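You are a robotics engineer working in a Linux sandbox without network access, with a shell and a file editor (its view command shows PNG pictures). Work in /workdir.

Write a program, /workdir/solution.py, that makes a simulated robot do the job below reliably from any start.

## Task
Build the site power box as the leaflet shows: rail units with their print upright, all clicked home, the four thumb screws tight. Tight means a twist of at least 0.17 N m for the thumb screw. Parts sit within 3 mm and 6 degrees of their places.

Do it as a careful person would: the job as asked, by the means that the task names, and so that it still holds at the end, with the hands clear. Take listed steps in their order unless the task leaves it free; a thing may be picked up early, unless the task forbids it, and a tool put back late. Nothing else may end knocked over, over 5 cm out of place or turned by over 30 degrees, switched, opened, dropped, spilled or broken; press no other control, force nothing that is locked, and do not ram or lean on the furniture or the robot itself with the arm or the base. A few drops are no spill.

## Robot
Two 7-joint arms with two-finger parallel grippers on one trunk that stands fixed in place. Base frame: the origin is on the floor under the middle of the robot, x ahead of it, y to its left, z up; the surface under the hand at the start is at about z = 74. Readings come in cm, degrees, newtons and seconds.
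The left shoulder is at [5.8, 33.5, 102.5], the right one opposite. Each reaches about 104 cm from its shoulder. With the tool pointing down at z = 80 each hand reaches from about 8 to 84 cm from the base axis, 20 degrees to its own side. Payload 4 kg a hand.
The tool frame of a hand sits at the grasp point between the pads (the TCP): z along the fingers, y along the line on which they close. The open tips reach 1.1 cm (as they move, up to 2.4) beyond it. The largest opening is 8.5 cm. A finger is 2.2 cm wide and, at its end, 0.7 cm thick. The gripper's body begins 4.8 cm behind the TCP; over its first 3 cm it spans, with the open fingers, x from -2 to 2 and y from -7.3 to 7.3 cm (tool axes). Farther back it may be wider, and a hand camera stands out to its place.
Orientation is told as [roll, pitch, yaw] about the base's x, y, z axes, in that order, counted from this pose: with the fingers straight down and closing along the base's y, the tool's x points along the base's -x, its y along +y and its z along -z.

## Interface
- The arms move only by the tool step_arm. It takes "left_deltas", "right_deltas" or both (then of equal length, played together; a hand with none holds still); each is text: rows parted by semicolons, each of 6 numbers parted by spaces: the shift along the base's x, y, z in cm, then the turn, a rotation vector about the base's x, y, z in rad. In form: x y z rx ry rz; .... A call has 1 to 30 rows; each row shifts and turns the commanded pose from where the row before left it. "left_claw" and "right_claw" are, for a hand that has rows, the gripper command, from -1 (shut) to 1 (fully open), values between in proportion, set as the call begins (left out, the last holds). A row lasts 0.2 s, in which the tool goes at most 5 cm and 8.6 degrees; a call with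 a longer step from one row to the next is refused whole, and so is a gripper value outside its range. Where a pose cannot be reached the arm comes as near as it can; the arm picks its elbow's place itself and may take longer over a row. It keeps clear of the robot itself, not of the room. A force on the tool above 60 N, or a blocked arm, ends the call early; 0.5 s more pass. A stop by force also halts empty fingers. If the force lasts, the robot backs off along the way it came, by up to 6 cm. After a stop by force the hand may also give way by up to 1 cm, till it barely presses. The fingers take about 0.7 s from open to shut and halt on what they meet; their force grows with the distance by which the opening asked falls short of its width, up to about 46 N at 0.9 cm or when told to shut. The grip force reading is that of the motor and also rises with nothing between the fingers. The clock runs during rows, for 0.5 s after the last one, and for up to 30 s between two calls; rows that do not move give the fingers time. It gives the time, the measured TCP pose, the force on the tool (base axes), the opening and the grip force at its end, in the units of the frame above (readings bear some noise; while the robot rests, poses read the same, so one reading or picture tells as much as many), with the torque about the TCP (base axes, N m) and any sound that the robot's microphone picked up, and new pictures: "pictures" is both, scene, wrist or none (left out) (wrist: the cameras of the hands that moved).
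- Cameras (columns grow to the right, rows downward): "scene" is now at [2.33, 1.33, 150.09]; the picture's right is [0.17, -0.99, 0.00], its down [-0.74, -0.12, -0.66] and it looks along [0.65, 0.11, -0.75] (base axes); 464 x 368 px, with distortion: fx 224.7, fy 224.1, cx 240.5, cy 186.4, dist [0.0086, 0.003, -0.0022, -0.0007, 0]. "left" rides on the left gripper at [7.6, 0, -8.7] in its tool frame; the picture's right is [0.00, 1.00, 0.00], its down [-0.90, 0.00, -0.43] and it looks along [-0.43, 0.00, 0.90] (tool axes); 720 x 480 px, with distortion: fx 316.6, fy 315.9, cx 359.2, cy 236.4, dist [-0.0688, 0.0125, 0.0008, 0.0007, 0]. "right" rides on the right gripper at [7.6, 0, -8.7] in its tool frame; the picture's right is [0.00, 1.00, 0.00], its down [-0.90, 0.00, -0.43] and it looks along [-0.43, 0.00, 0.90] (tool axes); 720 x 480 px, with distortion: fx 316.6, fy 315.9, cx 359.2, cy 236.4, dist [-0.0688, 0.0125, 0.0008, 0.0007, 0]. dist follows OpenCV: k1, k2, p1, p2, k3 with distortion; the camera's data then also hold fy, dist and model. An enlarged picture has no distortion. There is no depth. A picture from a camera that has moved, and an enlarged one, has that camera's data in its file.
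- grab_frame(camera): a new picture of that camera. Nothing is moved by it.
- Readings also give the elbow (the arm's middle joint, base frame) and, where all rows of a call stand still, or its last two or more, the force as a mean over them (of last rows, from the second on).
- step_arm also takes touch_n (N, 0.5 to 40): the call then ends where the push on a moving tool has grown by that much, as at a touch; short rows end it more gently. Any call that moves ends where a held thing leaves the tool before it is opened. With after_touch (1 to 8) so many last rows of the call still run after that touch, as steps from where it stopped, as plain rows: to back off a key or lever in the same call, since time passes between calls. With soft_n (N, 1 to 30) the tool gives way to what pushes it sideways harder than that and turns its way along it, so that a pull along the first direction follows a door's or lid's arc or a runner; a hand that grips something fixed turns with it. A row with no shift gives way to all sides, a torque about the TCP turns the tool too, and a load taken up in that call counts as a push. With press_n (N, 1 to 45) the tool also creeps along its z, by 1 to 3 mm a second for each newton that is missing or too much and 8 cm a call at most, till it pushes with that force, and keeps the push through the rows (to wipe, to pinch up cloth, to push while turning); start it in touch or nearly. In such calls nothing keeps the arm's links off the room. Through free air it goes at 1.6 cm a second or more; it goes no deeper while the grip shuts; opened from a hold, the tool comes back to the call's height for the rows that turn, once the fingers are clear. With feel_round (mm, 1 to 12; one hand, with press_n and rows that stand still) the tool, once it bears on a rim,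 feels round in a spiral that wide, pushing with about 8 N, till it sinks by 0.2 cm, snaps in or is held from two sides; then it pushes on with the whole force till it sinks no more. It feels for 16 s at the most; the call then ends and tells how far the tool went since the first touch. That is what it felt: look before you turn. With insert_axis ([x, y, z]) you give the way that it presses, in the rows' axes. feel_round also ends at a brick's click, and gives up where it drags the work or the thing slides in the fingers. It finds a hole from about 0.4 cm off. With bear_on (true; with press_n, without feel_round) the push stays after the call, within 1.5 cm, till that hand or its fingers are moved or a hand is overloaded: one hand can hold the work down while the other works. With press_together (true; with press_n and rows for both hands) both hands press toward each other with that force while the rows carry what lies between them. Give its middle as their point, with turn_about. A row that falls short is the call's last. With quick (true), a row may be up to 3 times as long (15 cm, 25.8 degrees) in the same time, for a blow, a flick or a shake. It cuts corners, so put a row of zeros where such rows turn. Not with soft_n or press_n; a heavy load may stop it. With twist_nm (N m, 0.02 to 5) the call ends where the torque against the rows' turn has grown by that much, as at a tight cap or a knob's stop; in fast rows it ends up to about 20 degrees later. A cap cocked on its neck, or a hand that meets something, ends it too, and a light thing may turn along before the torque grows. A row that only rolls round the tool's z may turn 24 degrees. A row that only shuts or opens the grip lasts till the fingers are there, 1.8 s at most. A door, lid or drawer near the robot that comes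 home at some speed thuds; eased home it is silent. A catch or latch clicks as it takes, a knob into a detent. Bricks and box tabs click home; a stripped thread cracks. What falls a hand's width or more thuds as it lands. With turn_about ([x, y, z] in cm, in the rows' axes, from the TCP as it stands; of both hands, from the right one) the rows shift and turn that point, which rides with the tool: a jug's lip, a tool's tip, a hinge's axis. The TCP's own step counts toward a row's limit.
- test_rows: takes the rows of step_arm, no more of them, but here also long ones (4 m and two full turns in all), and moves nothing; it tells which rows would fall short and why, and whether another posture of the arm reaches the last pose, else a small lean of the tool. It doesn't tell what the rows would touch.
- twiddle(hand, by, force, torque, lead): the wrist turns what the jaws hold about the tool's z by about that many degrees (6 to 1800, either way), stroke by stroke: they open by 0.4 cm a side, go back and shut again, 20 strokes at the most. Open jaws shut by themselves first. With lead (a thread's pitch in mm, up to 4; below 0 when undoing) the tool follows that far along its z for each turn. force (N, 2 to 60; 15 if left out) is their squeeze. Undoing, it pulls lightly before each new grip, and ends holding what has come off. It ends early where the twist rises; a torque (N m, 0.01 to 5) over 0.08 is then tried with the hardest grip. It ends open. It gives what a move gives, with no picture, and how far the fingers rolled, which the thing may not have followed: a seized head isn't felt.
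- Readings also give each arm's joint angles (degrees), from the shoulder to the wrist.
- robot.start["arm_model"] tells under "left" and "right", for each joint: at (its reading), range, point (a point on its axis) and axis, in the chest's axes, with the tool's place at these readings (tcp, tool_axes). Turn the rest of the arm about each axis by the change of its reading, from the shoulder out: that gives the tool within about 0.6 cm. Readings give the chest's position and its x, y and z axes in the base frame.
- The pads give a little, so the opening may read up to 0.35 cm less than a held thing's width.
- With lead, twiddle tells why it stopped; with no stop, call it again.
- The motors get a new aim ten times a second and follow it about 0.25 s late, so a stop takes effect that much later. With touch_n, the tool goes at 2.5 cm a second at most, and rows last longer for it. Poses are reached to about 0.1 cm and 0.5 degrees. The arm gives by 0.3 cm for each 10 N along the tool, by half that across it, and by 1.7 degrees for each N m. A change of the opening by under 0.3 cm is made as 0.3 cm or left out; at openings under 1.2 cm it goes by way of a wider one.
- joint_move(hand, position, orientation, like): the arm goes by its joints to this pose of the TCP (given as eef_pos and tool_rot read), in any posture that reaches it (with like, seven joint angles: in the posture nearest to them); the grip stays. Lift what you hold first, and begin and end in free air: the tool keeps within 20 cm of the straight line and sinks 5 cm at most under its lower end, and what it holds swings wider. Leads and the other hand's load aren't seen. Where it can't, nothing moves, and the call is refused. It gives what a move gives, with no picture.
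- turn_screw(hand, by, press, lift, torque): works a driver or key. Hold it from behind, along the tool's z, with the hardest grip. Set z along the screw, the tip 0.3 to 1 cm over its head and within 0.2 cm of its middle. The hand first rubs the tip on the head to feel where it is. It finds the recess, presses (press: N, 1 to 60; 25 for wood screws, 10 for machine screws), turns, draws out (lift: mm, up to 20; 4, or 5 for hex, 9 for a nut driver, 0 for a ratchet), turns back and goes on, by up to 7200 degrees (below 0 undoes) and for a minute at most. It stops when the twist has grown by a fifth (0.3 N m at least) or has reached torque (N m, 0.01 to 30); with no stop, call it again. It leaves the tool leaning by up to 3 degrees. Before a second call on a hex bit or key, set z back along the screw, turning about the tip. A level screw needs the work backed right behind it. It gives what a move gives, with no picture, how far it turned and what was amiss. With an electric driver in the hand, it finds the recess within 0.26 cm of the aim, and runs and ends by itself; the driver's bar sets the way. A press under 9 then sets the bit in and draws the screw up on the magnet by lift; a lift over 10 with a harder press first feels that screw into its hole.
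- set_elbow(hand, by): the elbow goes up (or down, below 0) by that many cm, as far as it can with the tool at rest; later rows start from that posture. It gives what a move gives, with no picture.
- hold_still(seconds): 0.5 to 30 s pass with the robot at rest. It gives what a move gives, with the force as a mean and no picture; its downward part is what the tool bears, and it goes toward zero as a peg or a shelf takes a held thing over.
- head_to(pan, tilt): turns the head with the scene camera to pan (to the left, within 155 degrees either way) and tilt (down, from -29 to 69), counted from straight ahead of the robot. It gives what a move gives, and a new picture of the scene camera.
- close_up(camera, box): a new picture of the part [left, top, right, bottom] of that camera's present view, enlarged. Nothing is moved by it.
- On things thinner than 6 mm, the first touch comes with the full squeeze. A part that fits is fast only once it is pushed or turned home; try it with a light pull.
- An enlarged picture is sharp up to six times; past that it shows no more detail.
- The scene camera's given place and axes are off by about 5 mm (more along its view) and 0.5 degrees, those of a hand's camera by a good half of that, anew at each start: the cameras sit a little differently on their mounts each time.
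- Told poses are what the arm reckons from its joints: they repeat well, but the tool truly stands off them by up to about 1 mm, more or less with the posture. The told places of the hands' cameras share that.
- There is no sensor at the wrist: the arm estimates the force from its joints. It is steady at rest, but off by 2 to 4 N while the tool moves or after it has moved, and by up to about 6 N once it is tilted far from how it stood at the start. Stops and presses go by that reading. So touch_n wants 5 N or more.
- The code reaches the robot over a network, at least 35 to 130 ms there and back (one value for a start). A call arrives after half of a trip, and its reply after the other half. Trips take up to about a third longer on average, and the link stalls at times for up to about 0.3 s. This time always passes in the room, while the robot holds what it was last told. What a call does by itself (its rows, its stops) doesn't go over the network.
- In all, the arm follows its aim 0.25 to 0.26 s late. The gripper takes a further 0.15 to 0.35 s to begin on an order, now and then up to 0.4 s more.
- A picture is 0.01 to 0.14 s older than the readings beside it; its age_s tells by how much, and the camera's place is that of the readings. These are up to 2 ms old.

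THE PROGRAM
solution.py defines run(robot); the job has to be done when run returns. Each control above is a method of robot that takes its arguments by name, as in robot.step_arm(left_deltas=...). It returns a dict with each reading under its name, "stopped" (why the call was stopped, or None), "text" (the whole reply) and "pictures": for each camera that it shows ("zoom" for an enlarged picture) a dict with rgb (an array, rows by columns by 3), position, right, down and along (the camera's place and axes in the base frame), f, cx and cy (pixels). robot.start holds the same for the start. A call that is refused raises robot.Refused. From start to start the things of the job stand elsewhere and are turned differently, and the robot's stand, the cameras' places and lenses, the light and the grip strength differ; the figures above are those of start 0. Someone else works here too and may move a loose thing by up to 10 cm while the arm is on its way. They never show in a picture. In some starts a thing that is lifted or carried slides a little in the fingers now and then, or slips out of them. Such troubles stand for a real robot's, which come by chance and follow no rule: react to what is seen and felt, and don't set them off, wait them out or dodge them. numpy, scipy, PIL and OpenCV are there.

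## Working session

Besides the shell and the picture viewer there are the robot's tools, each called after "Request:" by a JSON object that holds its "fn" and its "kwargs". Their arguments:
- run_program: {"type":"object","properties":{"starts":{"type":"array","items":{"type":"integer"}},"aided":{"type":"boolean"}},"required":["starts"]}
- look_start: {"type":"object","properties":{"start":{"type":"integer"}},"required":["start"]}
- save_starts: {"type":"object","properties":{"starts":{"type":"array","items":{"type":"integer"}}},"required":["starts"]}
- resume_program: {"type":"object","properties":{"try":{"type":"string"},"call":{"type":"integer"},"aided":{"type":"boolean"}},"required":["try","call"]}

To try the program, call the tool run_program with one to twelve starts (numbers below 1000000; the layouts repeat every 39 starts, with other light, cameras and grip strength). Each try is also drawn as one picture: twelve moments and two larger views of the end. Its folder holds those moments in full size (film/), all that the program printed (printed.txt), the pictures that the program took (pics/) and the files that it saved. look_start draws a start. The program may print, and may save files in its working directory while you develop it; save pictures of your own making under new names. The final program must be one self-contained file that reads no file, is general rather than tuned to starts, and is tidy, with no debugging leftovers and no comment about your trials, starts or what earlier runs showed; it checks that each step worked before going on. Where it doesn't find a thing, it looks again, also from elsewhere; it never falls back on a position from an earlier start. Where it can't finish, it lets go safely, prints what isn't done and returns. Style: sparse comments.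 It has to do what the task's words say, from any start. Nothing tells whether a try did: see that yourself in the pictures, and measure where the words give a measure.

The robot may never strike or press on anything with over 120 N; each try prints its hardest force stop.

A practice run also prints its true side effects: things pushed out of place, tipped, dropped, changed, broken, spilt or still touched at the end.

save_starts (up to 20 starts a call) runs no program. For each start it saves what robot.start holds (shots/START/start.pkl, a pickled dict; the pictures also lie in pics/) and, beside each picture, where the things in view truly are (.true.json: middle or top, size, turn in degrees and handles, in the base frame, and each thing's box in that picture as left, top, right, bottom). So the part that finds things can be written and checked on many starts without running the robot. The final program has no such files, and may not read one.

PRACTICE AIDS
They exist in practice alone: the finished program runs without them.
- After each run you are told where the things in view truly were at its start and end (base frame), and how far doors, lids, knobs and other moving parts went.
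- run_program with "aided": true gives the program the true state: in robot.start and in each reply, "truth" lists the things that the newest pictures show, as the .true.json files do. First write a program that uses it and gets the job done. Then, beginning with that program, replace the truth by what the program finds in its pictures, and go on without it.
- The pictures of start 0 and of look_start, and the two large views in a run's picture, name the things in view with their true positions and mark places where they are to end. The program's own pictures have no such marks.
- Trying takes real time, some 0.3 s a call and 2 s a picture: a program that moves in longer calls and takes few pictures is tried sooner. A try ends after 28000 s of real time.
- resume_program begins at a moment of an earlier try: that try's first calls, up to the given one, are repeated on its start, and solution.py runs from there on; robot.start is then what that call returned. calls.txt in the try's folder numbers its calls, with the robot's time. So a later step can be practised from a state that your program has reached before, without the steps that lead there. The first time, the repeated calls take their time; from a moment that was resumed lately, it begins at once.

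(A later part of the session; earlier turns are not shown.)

```bash
cd /workdir && cat src/50_plan.py
```

```text
# ---------------------------------------------------------------- planning

ELBOW_ROOM = 14


class Move(NamedTuple):
    """Take a thing with an arm and a grasp, and put it at a place: in an anchor's frame, on the table, or (None) wherever it can go."""
    cost: float
    thing: Thing
    arm: Arm = None
    grasp: Grasp = None
    place: np.ndarray = None
    anchor: Thing = None

    @property
    def goal(self):
        return self.place if self.anchor is None else self.anchor.pose @ self.place

    @property
    def tool(self):
        return self.thing.pose @ self.grasp.tool

    @property
    def viewpoint(self):
        """From where the thing is checked before it is taken; a screw shows best from above."""
        tool = best = self.tool
        if self.thing.kind is SCREW and (tool @ self.arm.mount)[2, 2] > -0.7:
            best = pose(tool[:3, 3], aligning(tool[:3, 2], -Z) @ tool[:3, :3])
        return self.arm.within_reach(*map(standoff, [best, *glide(best, tool)]))

    @contextmanager
    def shunned_on_failure(self):
        try:
            yield
        except Failed:
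            if not self.arm.emptied:
                self.thing.shunned.append((self.arm, self.grasp.family))
            raise


def upright(at):
    return bool(at[2, 2] > 0.9)


def standoff(tool):
    return raised(backed(tool, 3), 5)


class Planner:
    """Finds the next move that brings one thing nearer to its seat; given some leeway for the fingers, it also tries awkward ways."""

    def __init__(self, scene, arms, thing, seat, *ignored, leeway=0.0):
        self.scene, self.arms, self.thing, self.kind, self.seat = scene, arms, thing, thing.kind, seat
        self.leeway, self.steepest = max(leeway, 0.1 * thing.astray), 76 if leeway else 61
        self.bold = self.leeway > 0
        self.grasps, self.relief = grasps_of(thing.kind, self.bold), scene.relief(thing, *ignored)

    def costs(self, at, wanted=True, lift=6.0, ease=45, steepest=None, slant=0.2):
        """What it costs each arm to hold the thing at a pose with each grasp."""
        tools = at @ self.grasps.tools
        chosen = np.flatnonzero(wanted & (tilt(tools) < (steepest or self.steepest)) & (np.abs(tools[:, 2, 1]) < slant))
        chosen = chosen[has_room(tools[chosen], self.grasps.widths[chosen], self.grasps.openings[chosen], self.relief, self.leeway)]
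        costs, tools = np.full((len(self.arms), len(tools)), np.inf), tools[chosen]
        for k, arm in enumerate(self.arms):
            costs[k, chosen] = arm.kinematics.strain(raised(tools[:, None], [0, lift])).mean(1) + (tilt(tools) / ease) ** 2 + 8 * tools[:, 2, 1] ** 2
        return costs

    def leading(self, costs, count):
        """Marks the cheapest few grasps of each family."""
        costs, marked = costs.min(0), np.zeros(costs.shape[1], bool)
        for family in np.unique(self.grasps.families[np.isfinite(costs)]):
            members = np.flatnonzero((self.grasps.families == family) & np.isfinite(costs))
            marked[members[np.argsort(costs[members])[:count]]] = True
        return marked

    @cached_property
    def taking(self):
        tools = standoff(self.thing.pose @ self.grasps.tools)
        way = [np.minimum(distance(arm.aim, tools) / 8, 1) + np.minimum(angle(arm.aim, tools) / 60, 1) for arm in self.arms]
        lift = self.relief.lacking(self.thing.pose, bulk_points(self.kind), 3) + 1
        costs = self.costs(self.thing.pose, lift=lift, slant=0.72 if self.thing.astray else 0.2) + self.grasps.costs + np.array(way)
        for (arm, family), failures in Counter(self.thing.shunned).items():
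            costs[self.arms.index(arm), self.grasps.families == family] += 4 * failures ** 2
        return costs

    def seating(self, place, wanted=True, anchor=None):
        at = (anchor or self.scene.case).pose @ place
        lift = self.relief.lacking(at, bulk_points(self.kind), 2)
        sideways = np.degrees(np.arccos(-(at @ self.grasps.tools @ self.arms[0].mount)[:, 2, 2]))
        unseen = (np.maximum(sideways - 55, 0) / 12) ** 2
        if self.kind is SCREW:
            return self.costs(at, wanted, lift) + unseen + 1.5 * (sideways < 28)
        return self.costs(at, wanted, lift, 18, 31 + 15 * self.bold) + unseen

    def cheapest(self, costs, place, anchor=None):
        arm, grasp = np.unravel_index(costs.argmin(), costs.shape)
        return Move(costs[arm, grasp], self.thing, self.arms[arm], self.grasps[grasp], place, anchor)

    def direct(self):
        wanted = self.leading(self.taking, 4) if self.kind is SCREW else np.isfinite(self.taking).any(0)
        places = self.seat @ self.kind.same
        return min((self.cheapest(self.taking + self.seating(place, wanted), place, self.scene.case) for place in places), key=lambda m: m.cost)

    def onward(self, rest):
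        """For each arm and grasp: the cost of the move after the thing has been put down in a rest."""
        if upright(rest) or self.kind is SCREW:
            wanted = np.abs((rest @ self.grasps.tools)[:, 2, 1]) < 0.2
            return np.min([self.seating(place, wanted) for place in self.seat @ self.kind.same], 0) + self.grasps.costs
        tools = self.kind.rests[0] @ self.grasps.tools
        return np.tile(np.where(tilt(tools) < self.steepest, (tilt(tools) / 45) ** 2 + self.grasps.costs, np.inf), (len(self.arms), 1))

    def free_spots(self, rest, near, spots=None, away=None):
        """Poses on the table with room around them, and what each costs, the handiest first."""
        case = self.scene.case.former if self.scene.case.pose is None else self.scene.case.pose
        if spots is None:
            places = grid(*[middle + np.arange(7 - half, half - 7, 3.5) for middle, half in zip(self.scene.table, TABLE_HALF)], [0])
            spots = (pose(places)[:, None] @ yawed(heading(case) + np.arange(0, 360, 30)) @ rest).reshape(-1, 4, 4)
        points = apply(spots, bulk_points(self.kind))
        free, roomy = [self.relief.under(points, k).max(1) < TABLE_Z + Relief.MARGINS[k] + 0.05 for k in (2, 3)]
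        extra = (distance(spots, near) + distance(spots, case)) / 30 + 1.5 * ~roomy + self.relief.brink(spots) / 4
        if away is not None:
            free &= distance(spots[:, None], away).min(1) > ELBOW_ROOM + 2 + self.kind.shape.radius
        nearest = np.flatnonzero(free)[np.argsort(extra[free])][:1500]
        return spots[nearest], extra[nearest]

    def stow(self, arm):
        """Where an arm can set down what it holds: in a rest, else in the most upright stance, else as it hangs from the hand."""
        hanging = self.kind.lowered(pose(rotation=DOWN) @ arm.hold)
        hanging = raised(hanging, max(0, TABLE_Z + 0.3 + fingertip(arm.grasp.width) - (hanging @ inv(arm.hold))[2, 3]))
        ways, moves = [(rest, 2 * (not upright(rest))) for rest in self.kind.all_rests], []
        ways += [(stance, 15 - 8 * stance[2, 2]) for stance in self.kind.stances if self.kind is not SCREW] + [(hanging, 25)]
        for rest, penalty in ways:
            spots, extra = self.free_spots(rest, arm.aim)
            tools = spots @ inv(arm.hold)
            costs = extra + penalty + arm.kinematics.strain(raised(tools, 3)) + (tilt(tools) / 45) ** 2 + angle(arm.aim, tools) / 60
            best = np.argsort(costs)[:100]
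            best = best[(tilt(tools[best]) < 70) & has_room(tools[best], arm.grasp.width, arm.grasp.opening, self.relief, 0.1)]
            moves += [Move(costs[k], self.thing, arm, arm.grasp, spots[k]) for k in best[:1] if np.isfinite(costs[k])]
        if not moves:
            raise Failed(f"there is no room for the {self.kind.name}")
        return min(moves, key=lambda m: m.cost)

    def sound(self, rest):
        """The grasps that keep the fingers level and off the table when the thing is in a rest."""
        tips = backed(rest @ self.grasps.tools, -fingertip(self.grasps.widths))
        lowest = tips[:, 2, 3] - 1.1 * np.abs(tips[:, 2, 0]) + self.leeway
        return (tilt(tips) < self.steepest) & (np.abs(tips[:, 2, 1]) < 0.2) & (lowest > TABLE_Z + Relief.MARGINS[0])

    def via(self, rest, spots=None, away=None):
        """The best move to a free spot on the table from which the thing can go on."""
        onward = self.onward(rest)
        spots, extra = self.free_spots(rest, self.thing.pose, spots, away)
        if upright(rest):
            extra = extra + angle(spots[:, None], self.scene.case.pose @ self.kind.same).min(1) / 120
        legs, hopes = [], extra
        for costs in (self.taking, onward):
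            costs = np.where(self.sound(rest), costs, np.inf)
            legs.append((costs, self.leading(costs, 8)))
            hope = np.full(len(spots), np.inf)
            for k, arm in enumerate(self.arms):
                best = np.flatnonzero(self.leading(costs[k:k + 1], 1))
                best = best[np.argsort(costs[k, best])[:8]]
                if len(best) and len(spots):
                    there = raised(spots[:, None] @ self.grasps.tools[best], 4)
                    hope = np.minimum(hope, (arm.kinematics.strain(there) + (tilt(there) / 45) ** 2 + costs[k, best]).min(1))
            hopes = hopes + hope
        best = Move(np.inf, self.thing)
        for k in np.argsort(hopes)[:120]:
            if hopes[k] > best.cost - 0.3 or not np.isfinite(hopes[k]):
                break
            first, second = [costs + self.costs(spots[k], wanted) for costs, wanted in legs]
            best = min(best, self.cheapest(first + second.min() + extra[k], spots[k]), key=lambda m: m.cost)
        return best

    def drag(self):
        """Slides the thing under the shut fingertips to the nearest spot at which it can be taken; an upended screw topples as it goes."""
        thing, yaws = self.thing, heading(self.scene.case.pose) + np.arange(0, 360, 30)
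        corners = apply(thing.pose, self.kind.shape.corners)
        top = corners[corners[:, 2] > corners[:, 2].max() - 0.05].mean(0)
        yaw, lean, shift = grid(yaws, spaced(-67.5, 67.5, 7.5), [0, -0.7, 0.7]).T
        tips = top + turn("z", yaw) @ X * shift[:, None] + np.outer(1.1 * np.abs(np.sin(np.radians(lean))), Z)
        tools = backed(pose(tips, turn("z", yaw) @ turn("y", lean) @ DOWN), fingertip(0))
        skin = self.kind.shape.surface(250)[0]
        skin = skin[self.relief.under(apply(thing.pose, skin), 0) < apply(thing.pose, skin)[:, 2] + 0.2]
        for length in (4,) if thing.upended else (3, 6, 10, 15, 21):
            moves = []
            for towards in turn("z", yaws):
                way = pose(np.outer(spaced(0, length, 1.0), towards @ X))
                on_table = np.all(np.abs(apply(way[-1], top)[:2] - self.scene.table) < TABLE_HALF - 6)
                if on_table and self.relief.lacking(way[-1 if self.leeway > 0.2 else 1:] @ thing.pose, skin, 0).max() < 0.3:
                    paths, there = way[:, None] @ tools, way[-1] @ thing.pose
                    clear = has_room(paths.reshape(-1, 4, 4), 0.0, 0.0, self.relief, self.leeway).reshape(len(way), -1).all(0)
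                    efforts = np.where(clear, [arm.kinematics.strain(paths).max(0) + tilt(tools) / 10 for arm in self.arms], np.inf)
                    arm, k = np.unravel_index(efforts.argmin(), efforts.shape)
                    if np.isfinite(efforts[arm, k]):
                        lying = pose((top + 2 * towards @ X) * (1, 1, 0), towards @ turn("z", 180)) @ SCREW.rests[1]
                        onward = min(self.costs(lying).min(), 30) if thing.upended else self.costs(there).min()
                        touch = Grasp(inv(thing.pose) @ tools[k], 0.0, 0.0, 0.0, -1)
                        moves.append(Move(efforts[arm, k] + onward, thing, self.arms[arm], touch, there))
            if moves and np.isfinite((best := min(moves, key=lambda m: m.cost)).cost):
                return best
        return Move(np.inf, thing)

    def move(self, earlier=None):
        """Straight to the seat if that can be done well, else by way of the table."""
        thing, kind = self.thing, self.kind
        if thing.upended:
            return self.drag()
        direct = self.direct() if thing.pose[2, 2] > 0.2 or kind is SCREW else Move(np.inf, thing)
        if direct.cost < 12 + 4 * thing.handled and (thing.oriented or not thing.astray):
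            return direct
        if earlier is not None and earlier.anchor is None and earlier.place is not None and earlier.grasp.width:
            again = self.via(kind.settled(earlier.place), earlier.place[None])
            if again.cost < earlier.cost + 2:
                return again
        moves = [direct._replace(cost=direct.cost + 10 * (not thing.oriented))] + ([] if kind is SCREW else [self.via(kind.rests[0])])
        if min(m.cost for m in moves) > 28 and (thing.astray or kind is BUSBAR):
            restless = ~np.any([self.sound(rest) for rest in kind.all_rests], 0)
            moves.append(self.cheapest(self.taking + 25 + 4 * restless, None))
        elif min(m.cost for m in moves) > 28 and not upright(thing.pose):
            moves.append(self.via(kind.lowered(thing.pose)))
        return min(moves, key=lambda m: m.cost)


def clearing_move(scene, arms, thing, seat, leeway):
    """A move that takes away a neighbour which is in the way of a thing or of its seat, or None."""
    def possible(without):
        return np.isfinite(Planner(scene, arms, thing, seat, *without, leeway=leeway).move().cost)

    ends = np.array([thing.pose, scene.case.pose @ seat])
    gaps = {t: distance(ends, t.pose).min() - t.kind.shape.radius for t in scene.known if t is not thing and t.kind.holds}
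    near = [t for t in sorted(gaps, key=gaps.get)[:5] if gaps[t] < ELBOW_ROOM]
    if possible(near):
        for neighbour in [n for n in near if not possible([t for t in near if t is not n])] or near:
            kind = neighbour.kind
            planner = Planner(scene, arms, neighbour, pose(dict(STEPS)[kind]), leeway=leeway)
            for rest in [kind.rests[0]] * (kind is not SCREW) + [kind.lowered(neighbour.pose)]:
                move = planner.via(rest, away=ends)
                if np.isfinite(move.cost):
                    return move


def next_move(scene, arms, things, seat, earlier=None):
    """The best next move for one of several like things; failing that, one that clears a neighbour away or drags a thing free."""
    def choices():
        for leeway in (0.0, 0.1):
            yield [Planner(scene, arms, thing, seat, leeway=leeway).move(earlier) for thing in things]
            yield from ([clearing_move(scene, arms, thing, seat, leeway)] for thing in things)
        yield [Planner(scene, arms, thing, seat).drag() for thing in things if thing.handled < 4]
        yield [Planner(scene, arms, thing, seat, leeway=0.3).move(earlier) for thing in things]
        for leeway in (0.0, 0.45):
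            yield [Planner(scene, arms, thing, seat, leeway=leeway).drag() for thing in things]

    for moves in choices():
        if moves := [move for move in moves if move and np.isfinite(move.cost)]:
            return min(moves, key=lambda m: m.cost)
    raise Failed(f"no way to take the {things[0].kind.name}")


def meeting(scene, giver, taker):
    """Where a busbar held edgeways is handed over, with each hand leaning to its own side, and the taker's grasp."""
    relief, held_at, choices = scene.relief(), inv(giver.hold)[0, 3], []
    turns = pose(rotation=(turn("z", [0, 25, -25, 180, 155, 205])[:, None] @ turn("x", [45, -45])).reshape(-1, 3, 3))
    places = (pose(grid(spaced(45, 70, 5), spaced(-15, 15, 5), [TABLE_Z + 13]))[:, None] @ turns).reshape(-1, 4, 4)
    for flip in (0, 180):
        tips = pose((held_at - np.copysign(5.8, held_at), 0, 0.6), turn("z", flip) @ DOWN)
        grasp, costs = Grasp(backed(tips, fingertip(1.0)), 1.0, 2.6, 0.0, -1), relief.brink(places) / 4
        for arm, tools in ((giver, places @ inv(giver.hold)), (taker, places @ grasp.tool)):
            fine = (tools[:, 1, 2] * arm.kinematics.side < 0) & (tilt(tools) < 60) & (relief.lacking(tools, arm.bulk, 3) < 0)
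            costs = costs + np.where(fine, arm.kinematics.strain(tools), np.inf)
        choices.append((costs.min(), places[costs.argmin()], grasp))
    cost, place, grasp = min(choices, key=lambda choice: choice[0])
    if not np.isfinite(cost):
        raise Failed("the hands cannot meet")
    return place, grasp


def best_stroke(scene, arms, screw, seat):
    """An arm and its clockwise stroke about a standing screw, as tool poses in the case's frame; the hand leans if it must."""
    relief, choices = Relief(scene.table, scene.parts(screw)), []
    for arm, lean, height in itertools.product(arms, (0, 15, -15, 30, -30, 45, -45), (2.8, 3.1, 3.4)):
        turns = turn("z", np.arange(0, -540, -7.5)) @ turn("y", lean) @ DOWN
        local = backed(pose(apply(seat, (height + SCREW_TRAVEL) * Z), turns), fingertip(SCREW_HEAD) - 0.8)
        tools = scene.case.pose @ local
        strain = np.maximum(arm.kinematics.strain(tools), arm.kinematics.strain(raised(tools, 4)))
        for level, points in enumerate(hand_points(SCREW_HEAD + 0.8, SCREW_HEAD + 1)):
            strain[relief.lacking(tools, points, level) > 0] = np.inf
        for count in (7, 10, 13, 19, 25):
            costs = np.lib.stride_tricks.sliding_window_view(strain, count).max(1) + 70 / count + abs(lean) / 12 + 3 * height
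            choices.append((costs.min() + (arm is not arms[0]), arm, local[costs.argmin():][:count:1 if lean else 3]))
    cost, arm, stroke = min(choices, key=lambda choice: choice[0])
    if not np.isfinite(cost):
        raise Failed("a thumb screw is out of reach")
    return arm, stroke
```

Request:
{"fn": "run_program", "kwargs": {"starts": [445,449]}}

```text
start 445: the program ran to its end; ended at 2074 s after 1023 calls; force stops 0; side effects: none; picture: runs/039_start445/film.png
truly, at the start (base frame, cm): power box case middle [59.0, 23.1, 76.7], turned 68.0 degrees; copper busbar middle [35.3, 11.2, 75.4], turned -83.0 degrees; cable gland middle [34.2, 26.4, 75.7], turned -126.0 degrees; power box cover middle [61.8, 57.8, 76.2], turned 35.0 degrees; main switch middle [63.9, -19.3, 75.8], turned -165.0 degrees; earth leakage trip middle [57.1, 1.3, 75.8], turned 92.0 degrees; surge arrester middle [52.3, -23.9, 74.9], turned 172.0 degrees; supply lamp middle [43.2, -21.0, 74.9], turned 174.0 degrees; circuit breaker middle [48.9, -5.4, 74.9], turned -96.0 degrees; circuit breaker middle [50.5, -10.2, 77.4], turned -90.0 degrees; circuit breaker middle [52.2, -37.1, 74.9], turned 6.0 degrees; neutral block middle [34.1, -10.4, 74.9], turned -56.0 degrees; earth block middle [68.2, -6.2, 74.9], turned -106.0 degrees; yellow site outlet middle [39.3, -1.8, 76.6], turned -173.0 degrees; blue site outlet middle [77.1, -22.7, 76.6], turned -152.0 degrees; blue site outlet middle [35.7, -27.8, 76.6], turned 53.0 degrees
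truly, at the end (base frame, cm): power box case middle [58.8, 23.0, 76.7], turned 68.0 degrees; copper busbar middle [59.5, 22.7, 76.0], turned -112.0 degrees; cable gland middle [53.5, 9.8, 77.7], turned -112.0 degrees; power box cover middle [58.8, 23.0, 81.0], turned 69.0 degrees; main switch middle [51.3, 15.5, 78.0], turned 68.0 degrees; earth leakage trip middle [52.8, 19.2, 78.0], turned 68.0 degrees; surge arrester middle [54.0, 22.1, 77.6], turned 69.0 degrees; supply lamp middle [54.8, 24.2, 77.6], turned 68.0 degrees; circuit breaker middle [56.4, 28.3, 78.0], turned 68.0 degrees; circuit breaker middle [55.6, 26.2, 78.0], turned 68.0 degrees; circuit breaker middle [57.2, 30.3, 78.0], turned 68.0 degrees; neutral block middle [58.0, 32.3, 77.6], turned 68.0 degrees; earth block middle [58.9, 34.4, 77.6], turned 68.0 degrees; yellow site outlet middle [61.0, 13.9, 78.5], turned 68.0 degrees; blue site outlet middle [63.8, 21.0, 78.5], turned 68.0 degrees; blue site outlet middle [66.7, 28.0, 78.5], turned 68.0 degrees
The power box is built.

start 449: the program ran to its end; ended at 1874 s after 890 calls; force stops 0; side effects: none; picture: runs/039_start449/film.png
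truly, at the start (base frame, cm): power box case middle [65.7, 11.1, 76.7], turned -88.0 degrees; copper busbar middle [40.9, -14.5, 75.4], turned -91.0 degrees; cable gland middle [48.9, 35.0, 75.7], turned -4.0 degrees; power box cover middle [72.1, 47.7, 76.2], turned 91.0 degrees; main switch middle [64.0, -10.9, 75.8], turned 141.0 degrees; earth leakage trip middle [75.6, -10.8, 75.8], turned -75.0 degrees; surge arrester middle [52.3, -42.0, 74.9], turned -134.0 degrees; supply lamp middle [77.3, -35.5, 74.9], turned 161.0 degrees; circuit breaker middle [79.1, -28.1, 74.9], turned -122.0 degrees; circuit breaker middle [42.2, -30.3, 74.9], turned 145.0 degrees; circuit breaker middle [80.7, 3.4, 74.9], turned 172.0 degrees; neutral block middle [64.4, -34.3, 74.9], turned -95.0 degrees; earth block middle [65.0, -22.8, 74.9], turned -28.0 degrees; yellow site outlet middle [46.8, -10.6, 77.9], turned -102.0 degrees; blue site outlet middle [48.6, -19.7, 76.6], turned 155.0 degrees; blue site outlet middle [51.1, -29.5, 76.6], turned 59.0 degrees
truly, at the end (base frame, cm): power box case middle [65.8, 11.3, 76.7], turned -89.0 degrees; copper busbar middle [65.1, 11.3, 76.0], turned 91.0 degrees; cable gland middle [65.5, 25.5, 77.7], turned -89.0 degrees; power box cover middle [65.8, 11.3, 81.0], turned -89.0 degrees; main switch middle [69.7, 21.1, 78.0], turned -89.0 degrees; earth leakage trip middle [69.8, 17.1, 78.0], turned -89.0 degrees; surge arrester middle [69.9, 14.0, 77.6], turned -89.0 degrees; supply lamp middle [70.0, 11.8, 77.6], turned -89.0 degrees; circuit breaker middle [70.0, 9.6, 78.0], turned -89.0 degrees; circuit breaker middle [70.1, 7.4, 78.0], turned -89.0 degrees; circuit breaker middle [70.1, 5.2, 78.0], turned -89.0 degrees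; neutral block middle [70.2, 3.0, 77.6], turned -88.0 degrees; earth block middle [70.2, 0.8, 77.6], turned -89.0 degrees; yellow site outlet middle [60.2, 18.7, 78.5], turned -89.0 degrees; blue site outlet middle [60.4, 11.1, 78.5], turned -89.0 degrees; blue site outlet middle [60.6, 3.5, 78.5], turned -89.0 degrees
The power box is built.
```

```bash
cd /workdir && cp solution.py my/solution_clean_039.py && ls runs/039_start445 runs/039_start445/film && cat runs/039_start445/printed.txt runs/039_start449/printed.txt
```

```text
runs/039_start445:
calls.txt
film
film.png
pics
printed.txt
solution.py

runs/039_start445/film:
00_0s.png
01_51s.png
02_136s.png
03_192s.png
04_301s.png
05_465s.png
06_734s.png
07_962s.png
08_1184s.png
09_1385s.png
10_1703s.png
11_2074s.png
The power box is built.
The power box is built.
```

View /workdir/runs/039_start445/film.png

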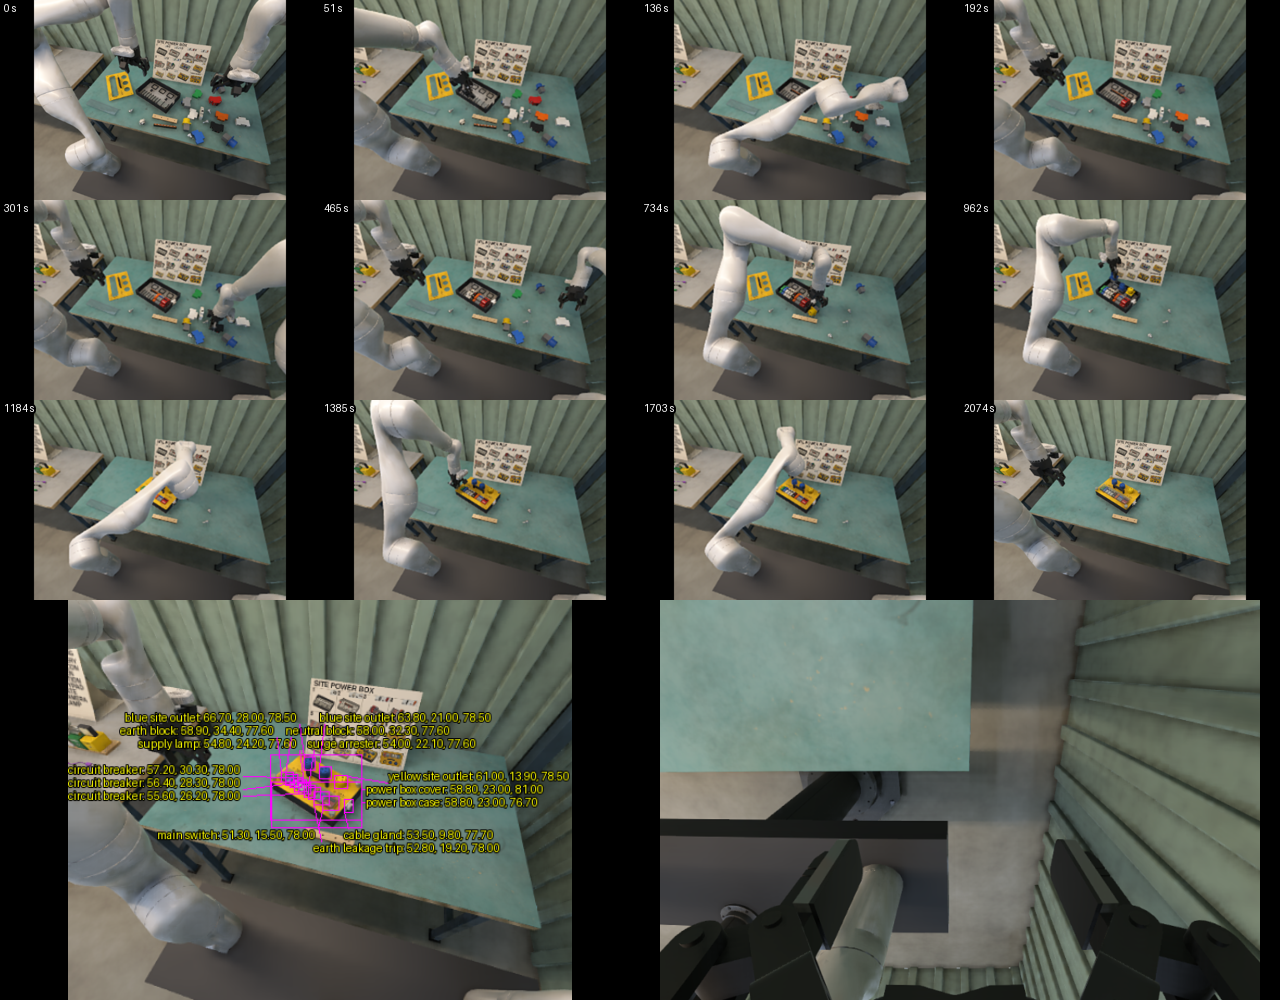

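Request:
{"fn": "run_program", "kwargs": {"starts": [450,451,452,453,454,455,457,459]}}

```text
start 450: the program ran to its end; ended at 1908 s after 942 calls; force stops 0; side effects: none; picture: runs/040_start450/film.png
truly, at the start (base frame, cm): power box case middle [58.5, -6.4, 76.7], turned 88.0 degrees; copper busbar middle [30.4, -19.7, 75.4], turned -77.0 degrees; cable gland middle [43.3, 2.0, 75.7], turned 0.0 degrees; power box cover middle [53.5, 28.8, 76.2], turned -98.0 degrees; main switch middle [55.0, -25.5, 77.4], turned -92.0 degrees; earth leakage trip middle [54.3, -33.3, 75.8], turned -83.0 degrees; surge arrester middle [49.8, -41.8, 74.9], turned 159.0 degrees; supply lamp middle [48.4, -54.8, 74.9], turned -5.0 degrees; circuit breaker middle [65.2, -30.2, 74.9], turned 35.0 degrees; circuit breaker middle [42.2, -34.6, 74.9], turned 42.0 degrees; circuit breaker middle [59.1, -53.9, 74.9], turned 121.0 degrees; neutral block middle [74.8, -36.5, 74.9], turned 97.0 degrees; earth block middle [30.9, -57.3, 74.9], turned 15.0 degrees; yellow site outlet middle [31.0, -4.5, 76.6], turned -79.0 degrees; blue site outlet middle [31.3, -39.3, 76.6], turned 18.0 degrees; blue site outlet middle [39.6, -54.6, 76.6], turned 47.0 degrees
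truly, at the end (base frame, cm): power box case middle [58.4, -6.3, 76.7], turned 88.0 degrees; copper busbar middle [59.1, -6.3, 76.0], turned -93.0 degrees; cable gland middle [57.8, -20.5, 77.7], turned 88.0 degrees; power box cover middle [58.5, -6.3, 81.0], turned 88.0 degrees; main switch middle [53.9, -15.8, 78.0], turned 88.0 degrees; earth leakage trip middle [54.0, -11.8, 78.0], turned 88.0 degrees; surge arrester middle [54.1, -8.7, 77.6], turned 88.0 degrees; supply lamp middle [54.2, -6.5, 77.6], turned 88.0 degrees; circuit breaker middle [54.3, -4.3, 78.0], turned 88.0 degrees; circuit breaker middle [54.5, 0.1, 78.0], turned 88.0 degrees; circuit breaker middle [54.4, -2.1, 78.0], turned 88.0 degrees; neutral block middle [54.6, 2.3, 77.6], turned 88.0 degrees; earth block middle [54.7, 4.5, 77.6], turned 88.0 degrees; yellow site outlet middle [63.5, -14.1, 78.5], turned 88.0 degrees; blue site outlet middle [64.1, 1.1, 78.5], turned 88.0 degrees; blue site outlet middle [63.8, -6.5, 78.5], turned 88.0 degrees
The power box is built.

start 451: the program ran to its end; ended at 1543 s after 792 calls; force stops 0; side effects: none; picture: runs/040_start451/film.png
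truly, at the start (base frame, cm): power box case middle [53.4, -1.1, 76.7], turned -86.0 degrees; copper busbar middle [35.6, -6.5, 75.4], turned -90.0 degrees; cable gland middle [34.4, -25.0, 75.7], turned -48.0 degrees; power box cover middle [65.8, 33.3, 76.2], turned -95.0 degrees; main switch middle [69.2, -22.8, 77.4], turned -85.0 degrees; earth leakage trip middle [71.6, -56.4, 75.8], turned 72.0 degrees; surge arrester middle [74.3, -35.7, 74.9], turned 11.0 degrees; supply lamp middle [66.7, -40.0, 74.9], turned -123.0 degrees; circuit breaker middle [55.3, -22.1, 77.4], turned -99.0 degrees; circuit breaker middle [70.3, -13.3, 74.9], turned 128.0 degrees; circuit breaker middle [53.0, -36.9, 74.9], turned -59.0 degrees; neutral block middle [34.8, -34.6, 74.9], turned -87.0 degrees; earth block middle [48.8, -55.6, 74.9], turned 163.0 degrees; yellow site outlet middle [42.8, -26.6, 76.6], turned 96.0 degrees; blue site outlet middle [37.2, -51.1, 76.6], turned 23.0 degrees; blue site outlet middle [41.1, -42.1, 76.6], turned 8.0 degrees
truly, at the end (base frame, cm): power box case middle [53.5, -1.1, 76.7], turned -86.0 degrees; copper busbar middle [52.8, -1.1, 76.0], turned 94.0 degrees; power box cover middle [53.5, -1.0, 81.0], turned -86.0 degrees; main switch middle [57.0, 8.9, 78.0], turned -87.0 degrees; earth leakage trip middle [57.3, 4.9, 78.0], turned -87.0 degrees; surge arrester middle [57.5, 1.8, 77.6], turned -86.0 degrees; supply lamp middle [57.6, -0.4, 77.6], turned -86.0 degrees; circuit breaker middle [57.8, -2.6, 78.0], turned -86.0 degrees; circuit breaker middle [58.0, -7.0, 78.0], turned -86.0 degrees; circuit breaker middle [57.9, -4.8, 78.0], turned -86.0 degrees; neutral block middle [58.2, -9.2, 77.6], turned -87.0 degrees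; earth block middle [58.3, -11.4, 77.6], turned -86.0 degrees; yellow site outlet middle [47.6, 6.2, 78.5], turned -86.0 degrees; blue site outlet middle [48.5, -9.0, 78.5], turned -87.0 degrees; blue site outlet middle [48.1, -1.4, 78.5], turned -86.0 degrees; breaker window middle [57.7, -0.8, 81.0], turned -86.0 degrees
The power box is built.

start 452: the program ran to its end; ended at 712 s after 309 calls; force stops 0; side effects: none; picture: runs/040_start452/film.png
truly, at the start (base frame, cm): power box case middle [69.0, 12.3, 76.7], turned -78.0 degrees; copper busbar middle [42.3, 9.0, 75.4], turned 94.0 degrees; cable gland middle [42.1, -4.8, 75.7], turned 112.0 degrees; power box cover middle [76.6, 54.6, 76.2], turned -80.0 degrees; main switch middle [69.7, -39.6, 75.8], turned 63.0 degrees; earth leakage trip middle [57.8, -39.1, 75.8], turned -136.0 degrees; surge arrester middle [81.0, -21.7, 77.0], turned -90.0 degrees; supply lamp middle [86.6, -31.5, 74.9], turned -162.0 degrees; circuit breaker middle [58.4, -26.1, 74.9], turned -86.0 degrees; circuit breaker middle [46.0, -37.9, 74.9], turned -164.0 degrees; circuit breaker middle [56.3, -10.7, 74.9], turned 177.0 degrees; neutral block middle [76.7, -12.3, 74.9], turned -161.0 degrees; earth block middle [67.8, -28.6, 77.0], turned -15.0 degrees; yellow site outlet middle [48.3, -16.7, 76.6], turned -59.0 degrees; blue site outlet middle [66.0, -13.0, 76.6], turned 97.0 degrees; blue site outlet middle [48.0, -27.5, 76.6], turned -94.0 degrees
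truly, at the end (base frame, cm): power box case middle [69.0, 12.3, 76.7], turned -78.0 degrees; copper busbar middle [68.3, 12.2, 76.0], turned -77.0 degrees; cable gland middle [66.0, 26.2, 77.7], turned 102.0 degrees; power box cover middle [76.6, 54.6, 76.2], turned -80.0 degrees; main switch middle [71.0, 22.7, 78.0], turned -78.0 degrees; earth leakage trip middle [71.9, 18.8, 78.0], turned -78.0 degrees; surge arrester middle [72.5, 15.8, 77.6], turned -78.0 degrees; supply lamp middle [73.0, 13.6, 77.6], turned -78.0 degrees; circuit breaker middle [73.5, 11.5, 78.0], turned -78.0 degrees; circuit breaker middle [73.9, 9.3, 78.1], turned -78.0 degrees; circuit breaker middle [74.4, 7.1, 78.1], turned -77.0 degrees; neutral block middle [66.7, 3.3, 77.0], turned -168.0 degrees; earth block middle [67.8, -28.6, 77.0], turned -15.0 degrees; yellow site outlet middle [48.3, -16.7, 76.6], turned -59.0 degrees; blue site outlet middle [66.0, -13.0, 76.6], turned 97.0 degrees; blue site outlet middle [48.0, -27.5, 76.6], turned -94.0 degrees
Stopped: no way to take the neutral block.
Not done: neutral block not fitted, earth block not fitted, yellow outlet not fitted, blue outlet not fitted, blue outlet not fitted, cover not fitted, thumb screw not tight, thumb screw not tight, thumb screw not tight, thumb screw not tight, window not fitted

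start 453: the program ran to its end; ended at 167 s after 66 calls; force stops 0; side effects: none; picture: runs/040_start453/film.png
truly, at the start (base frame, cm): power box case middle [55.0, 0.0, 76.7], turned -90.0 degrees; copper busbar middle [35.2, 0.4, 75.4], turned -89.0 degrees; cable gland middle [39.9, 8.4, 75.7], turned 138.0 degrees; power box cover middle [58.5, 30.9, 76.2], turned -90.0 degrees; main switch middle [53.6, -49.2, 75.8], turned -88.0 degrees; earth leakage trip middle [63.3, -26.1, 75.8], turned -171.0 degrees; surge arrester middle [68.5, -37.1, 74.9], turned 110.0 degrees; supply lamp middle [52.2, -22.2, 74.9], turned -77.0 degrees; circuit breaker middle [53.8, -32.6, 74.9], turned 13.0 degrees; circuit breaker middle [32.4, -38.1, 74.9], turned 3.0 degrees; circuit breaker middle [69.8, -10.6, 74.9], turned 2.0 degrees; neutral block middle [65.7, -50.2, 74.9], turned -155.0 degrees; earth block middle [45.8, -42.6, 74.9], turned -1.0 degrees; yellow site outlet middle [39.1, -14.4, 76.6], turned 41.0 degrees; blue site outlet middle [41.4, -27.6, 76.6], turned 53.0 degrees; blue site outlet middle [36.4, -50.2, 76.6], turned -118.0 degrees
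truly, at the end (base frame, cm): power box case middle [55.0, 0.0, 76.7], turned -90.0 degrees; copper busbar middle [52.9, -0.3, 76.3], turned 84.0 degrees; cable gland middle [55.1, 14.3, 77.7], turned 91.0 degrees; power box cover middle [58.5, 30.9, 76.2], turned -90.0 degrees; main switch middle [53.6, -49.2, 75.8], turned -88.0 degrees; earth leakage trip middle [63.3, -26.1, 75.8], turned -171.0 degrees; surge arrester middle [68.5, -37.1, 74.9], turned 110.0 degrees; supply lamp middle [52.2, -22.2, 74.9], turned -77.0 degrees; circuit breaker middle [53.8, -32.6, 74.9], turned 13.0 degrees; circuit breaker middle [32.4, -38.1, 74.9], turned 3.0 degrees; circuit breaker middle [69.8, -10.6, 74.9], turned 2.0 degrees; neutral block middle [65.7, -50.2, 74.9], turned -155.0 degrees; earth block middle [45.8, -42.6, 74.9], turned -1.0 degrees; yellow site outlet middle [39.1, -14.4, 76.6], turned 41.0 degrees; blue site outlet middle [41.4, -27.6, 76.6], turned 53.0 degrees; blue site outlet middle [36.4, -50.2, 76.6], turned -118.0 degrees
Stopped: no way to take the busbar.
Not done: busbar not fitted, main switch not fitted, earth leakage trip not fitted, surge arrester not fitted, supply lamp not fitted, circuit breaker not fitted, circuit breaker not fitted, circuit breaker not fitted, neutral block not fitted, earth block not fitted, yellow outlet not fitted, blue outlet not fitted, blue outlet not fitted, cover not fitted, thumb screw not tight, thumb screw not tight, thumb screw not tight, thumb screw not tight, window not fitted

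start 454: the program ran to its end; ended at 1713 s after 830 calls; force stops 0; side effects: none; picture: runs/040_start454/film.png
truly, at the start (base frame, cm): power box case middle [55.0, 5.0, 76.7], turned -90.0 degrees; copper busbar middle [36.1, 5.3, 75.4], turned -98.0 degrees; cable gland middle [48.0, 24.4, 75.7], turned -110.0 degrees; power box cover middle [54.3, 48.2, 76.2], turned 89.0 degrees; main switch middle [71.4, -13.9, 75.8], turned 61.0 degrees; earth leakage trip middle [73.1, -26.0, 75.8], turned -106.0 degrees; surge arrester middle [54.8, -48.9, 74.9], turned 173.0 degrees; supply lamp middle [54.7, -16.2, 74.9], turned -164.0 degrees; circuit breaker middle [75.6, -39.8, 74.9], turned -16.0 degrees; circuit breaker middle [35.7, -43.7, 74.9], turned -166.0 degrees; circuit breaker middle [36.9, -16.6, 74.9], turned 70.0 degrees; neutral block middle [32.6, -30.0, 74.9], turned -169.0 degrees; earth block middle [50.2, -34.1, 74.9], turned 179.0 degrees; yellow site outlet middle [45.4, -44.0, 76.6], turned -79.0 degrees; blue site outlet middle [47.0, -23.8, 76.6], turned -100.0 degrees; blue site outlet middle [61.6, -29.5, 76.6], turned 178.0 degrees
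truly, at the end (base frame, cm): power box case middle [55.1, 5.1, 76.7], turned -90.0 degrees; copper busbar middle [54.4, 5.0, 76.0], turned 90.0 degrees; cable gland middle [55.2, 19.4, 77.7], turned -90.0 degrees; power box cover middle [55.2, 5.1, 81.0], turned -90.0 degrees; main switch middle [59.3, 14.8, 78.0], turned -90.0 degrees; earth leakage trip middle [59.3, 10.8, 78.0], turned -90.0 degrees; surge arrester middle [59.3, 7.7, 77.6], turned -90.0 degrees; supply lamp middle [59.3, 5.5, 77.6], turned -90.0 degrees; circuit breaker middle [59.4, 1.1, 78.0], turned -90.0 degrees; circuit breaker middle [59.4, -1.1, 78.0], turned -90.0 degrees; circuit breaker middle [59.4, 3.3, 78.0], turned -90.0 degrees; neutral block middle [59.4, -3.3, 77.6], turned -90.0 degrees; earth block middle [59.4, -5.5, 77.6], turned -90.0 degrees; yellow site outlet middle [49.7, 12.7, 78.5], turned -90.0 degrees; blue site outlet middle [49.7, 5.1, 78.5], turned -90.0 degrees; blue site outlet middle [49.8, -2.5, 78.5], turned -90.0 degrees
The power box is built.

start 455: the program ran to its end; ended at 1654 s after 832 calls; force stops 1, the hardest at 62 N; side effects: none; picture: runs/040_start455/film.png
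truly, at the start (base frame, cm): power box case middle [54.5, 5.4, 76.7], turned -89.0 degrees; copper busbar middle [33.1, 11.4, 75.4], turned -76.0 degrees; cable gland middle [39.2, 20.3, 75.7], turned -1.0 degrees; power box cover middle [65.3, 48.1, 76.2], turned -171.0 degrees; main switch middle [65.5, -17.4, 77.4], turned -82.0 degrees; earth leakage trip middle [62.0, -23.0, 77.4], turned -90.0 degrees; surge arrester middle [53.4, -43.1, 74.9], turned 11.0 degrees; supply lamp middle [64.6, -30.0, 74.9], turned 17.0 degrees; circuit breaker middle [70.0, -2.2, 74.9], turned 145.0 degrees; circuit breaker middle [35.9, -1.3, 74.9], turned 10.0 degrees; circuit breaker middle [45.0, -30.8, 74.9], turned -71.0 degrees; neutral block middle [68.8, -40.1, 74.9], turned -96.0 degrees; earth block middle [71.2, -30.8, 74.9], turned -163.0 degrees; yellow site outlet middle [51.9, -15.2, 76.6], turned -99.0 degrees; blue site outlet middle [33.3, -28.8, 76.6], turned -85.0 degrees; blue site outlet middle [42.7, -44.1, 76.6], turned -118.0 degrees
truly, at the end (base frame, cm): power box case middle [54.6, 5.5, 76.7], turned -90.0 degrees; cable gland middle [54.6, 19.8, 77.7], turned -90.0 degrees; power box cover middle [54.7, 5.5, 81.0], turned -89.0 degrees; main switch middle [58.8, 15.2, 78.0], turned -90.0 degrees; earth leakage trip middle [58.8, 11.2, 78.0], turned -90.0 degrees; surge arrester middle [58.8, 8.1, 77.6], turned -90.0 degrees; supply lamp middle [58.8, 5.9, 77.6], turned -90.0 degrees; circuit breaker middle [58.9, -0.7, 78.0], turned -89.0 degrees; circuit breaker middle [58.9, 1.5, 78.0], turned -90.0 degrees; circuit breaker middle [58.8, 3.7, 78.0], turned -90.0 degrees; neutral block middle [58.9, -2.9, 77.6], turned -90.0 degrees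; earth block middle [58.9, -5.1, 77.6], turned -90.0 degrees; yellow site outlet middle [49.2, 13.1, 78.5], turned -90.0 degrees; blue site outlet middle [49.2, 5.5, 78.5], turned -90.0 degrees; blue site outlet middle [49.3, -2.1, 78.5], turned -89.0 degrees; breaker window middle [58.9, 5.5, 81.1], turned -89.0 degrees
The power box is built.

start 457: the program ran to its end; ended at 1655 s after 805 calls; force stops 0; side effects: none; picture: runs/040_start457/film.png
truly, at the start (base frame, cm): power box case middle [49.7, 17.0, 76.7], turned -90.0 degrees; copper busbar middle [31.1, 11.9, 75.4], turned -81.0 degrees; cable gland middle [30.4, 30.3, 75.7], turned 101.0 degrees; power box cover middle [65.8, 54.7, 76.2], turned 166.0 degrees; main switch middle [65.4, 0.5, 75.8], turned -42.0 degrees; earth leakage trip middle [31.7, -3.7, 75.8], turned -81.0 degrees; surge arrester middle [64.8, -12.8, 74.9], turned -80.0 degrees; supply lamp middle [64.5, -24.3, 74.9], turned 129.0 degrees; circuit breaker middle [48.6, -1.8, 77.4], turned -64.0 degrees; circuit breaker middle [43.4, -12.0, 74.9], turned 90.0 degrees; circuit breaker middle [77.7, -12.3, 74.9], turned 171.0 degrees; neutral block middle [52.3, -22.3, 74.9], turned -161.0 degrees; earth block middle [38.4, -24.2, 74.9], turned 3.0 degrees; yellow site outlet middle [51.9, -35.3, 76.6], turned 67.0 degrees; blue site outlet middle [29.7, -33.4, 76.6], turned 178.0 degrees; blue site outlet middle [30.2, -21.9, 76.6], turned 109.0 degrees
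truly, at the end (base frame, cm): power box case middle [50.1, 17.1, 76.7], turned -90.0 degrees; copper busbar middle [49.5, 17.2, 76.0], turned 90.0 degrees; cable gland middle [50.1, 31.4, 77.7], turned 91.0 degrees; power box cover middle [50.2, 17.1, 81.0], turned -90.0 degrees; main switch middle [54.3, 26.8, 78.0], turned -90.0 degrees; earth leakage trip middle [54.3, 22.8, 78.0], turned -90.0 degrees; surge arrester middle [54.3, 19.7, 77.6], turned -90.0 degrees; supply lamp middle [54.3, 17.5, 77.6], turned -90.0 degrees; circuit breaker middle [54.3, 15.3, 78.0], turned -90.0 degrees; circuit breaker middle [54.4, 10.9, 78.0], turned -90.0 degrees; circuit breaker middle [54.4, 13.1, 78.0], turned -90.0 degrees; neutral block middle [54.4, 8.7, 77.6], turned -90.0 degrees; earth block middle [54.4, 6.5, 77.6], turned -90.0 degrees; yellow site outlet middle [44.7, 24.7, 78.5], turned -90.0 degrees; blue site outlet middle [44.7, 17.1, 78.5], turned -90.0 degrees; blue site outlet middle [44.8, 9.5, 78.5], turned -90.0 degrees
The power box is built.

start 459: the program ran to its end; ended at 1806 s after 867 calls; force stops 0; side effects: none; picture: runs/040_start459/film.png
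truly, at the start (base frame, cm): power box case middle [63.4, -2.6, 76.7], turned -90.0 degrees; copper busbar middle [44.6, -10.3, 75.4], turned -95.0 degrees; cable gland middle [43.6, 2.8, 75.7], turned -65.0 degrees; power box cover middle [77.7, 34.1, 76.2], turned -14.0 degrees; main switch middle [79.9, -35.8, 75.8], turned -96.0 degrees; earth leakage trip middle [79.0, -15.7, 75.8], turned 162.0 degrees; surge arrester middle [86.5, -40.6, 74.9], turned 25.0 degrees; supply lamp middle [71.2, -26.6, 74.9], turned -43.0 degrees; circuit breaker middle [60.3, -27.5, 74.9], turned 166.0 degrees; circuit breaker middle [74.3, -56.3, 74.9], turned 39.0 degrees; circuit breaker middle [41.2, -47.2, 74.9], turned 148.0 degrees; neutral block middle [59.5, -41.0, 74.9], turned 104.0 degrees; earth block middle [50.5, -52.9, 74.9], turned -161.0 degrees; yellow site outlet middle [49.2, -28.9, 76.6], turned 87.0 degrees; blue site outlet middle [59.4, -55.7, 76.6], turned -78.0 degrees; blue site outlet middle [74.3, -47.6, 76.6], turned -63.0 degrees
truly, at the end (base frame, cm): power box case middle [63.7, -2.5, 76.7], turned -90.0 degrees; copper busbar middle [63.0, -2.6, 76.0], turned 90.0 degrees; cable gland middle [63.8, 11.8, 77.7], turned 90.0 degrees; power box cover middle [63.7, -2.6, 81.0], turned -90.0 degrees; main switch middle [67.9, 7.1, 78.0], turned -91.0 degrees; earth leakage trip middle [67.9, 3.1, 78.0], turned -90.0 degrees; surge arrester middle [67.9, 0.0, 77.6], turned -90.0 degrees; supply lamp middle [67.9, -2.2, 77.6], turned -90.0 degrees; circuit breaker middle [67.8, -6.6, 78.0], turned -90.0 degrees; circuit breaker middle [67.8, -8.8, 78.0], turned -90.0 degrees; circuit breaker middle [67.8, -4.4, 78.0], turned -90.0 degrees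; neutral block middle [67.8, -11.0, 77.6], turned -90.0 degrees; earth block middle [67.8, -13.2, 77.6], turned -91.0 degrees; yellow site outlet middle [58.3, 5.1, 78.5], turned -90.0 degrees; blue site outlet middle [58.2, -10.1, 78.5], turned -90.0 degrees; blue site outlet middle [58.3, -2.5, 78.5], turned -90.0 degrees
The power box is built.
```

```bash
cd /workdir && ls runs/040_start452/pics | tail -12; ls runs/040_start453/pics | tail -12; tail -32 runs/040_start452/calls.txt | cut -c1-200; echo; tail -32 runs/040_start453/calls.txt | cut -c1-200
```

```text
339_zoom.json
339_zoom.png
341_zoom.json
341_zoom.png
343_zoom.json
343_zoom.png
346_zoom.json
346_zoom.png
348_zoom.json
348_zoom.png
350_zoom.json
350_zoom.png
068_zoom.json
068_zoom.png
072_zoom.json
072_zoom.png
075_zoom.json
075_zoom.png
077_zoom.json
077_zoom.png
080_zoom.json
080_zoom.png
082_zoom.json
082_zoom.png
278 601.5 s step_arm
279 603.5 s step_arm
280 604.8 s step_arm
281 606.0 s step_arm
282 607.0 s step_arm
283 610.3 s step_arm
284 610.4 s close_up
285 614.1 s step_arm
286 614.2 s close_up
287 617.4 s step_arm
288 620.5 s step_arm
289 620.6 s close_up
290 639.7 s step_arm
291 643.6 s step_arm
292 643.6 s close_up
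293 648.1 s step_arm
294 650.3 s step_arm
295 651.9 s step_arm
296 655.0 s step_arm
297 655.1 s close_up
298 660.8 s step_arm
299 660.9 s close_up
300 671.9 s step_arm
301 672.0 s close_up
302 675.0 s step_arm
303 675.1 s close_up
304 690.6 s step_arm
305 690.7 s close_up
306 693.0 s step_arm
307 693.1 s close_up
308 711.1 s step_arm
309 712.2 s step_arm

35 91.1 s step_arm
36 91.2 s close_up
37 92.6 s step_arm
38 95.9 s step_arm
39 98.5 s step_arm
40 99.7 s step_arm
41 100.7 s step_arm
42 104.5 s step_arm
43 104.7 s close_up
44 107.0 s step_arm
45 109.2 s step_arm
46 110.5 s step_arm
47 111.5 s step_arm
48 117.1 s step_arm
49 118.2 s step_arm
50 120.0 s step_arm
51 120.2 s close_up
52 125.9 s step_arm
53 126.0 s close_up
54 129.6 s step_arm
55 132.9 s step_arm
56 133.0 s close_up
57 143.5 s step_arm
58 143.6 s close_up
59 145.3 s step_arm
60 145.4 s close_up
61 153.5 s step_arm
62 153.6 s close_up
63 155.2 s step_arm
64 155.3 s close_up
65 163.2 s step_arm
66 166.7 s step_arm
```

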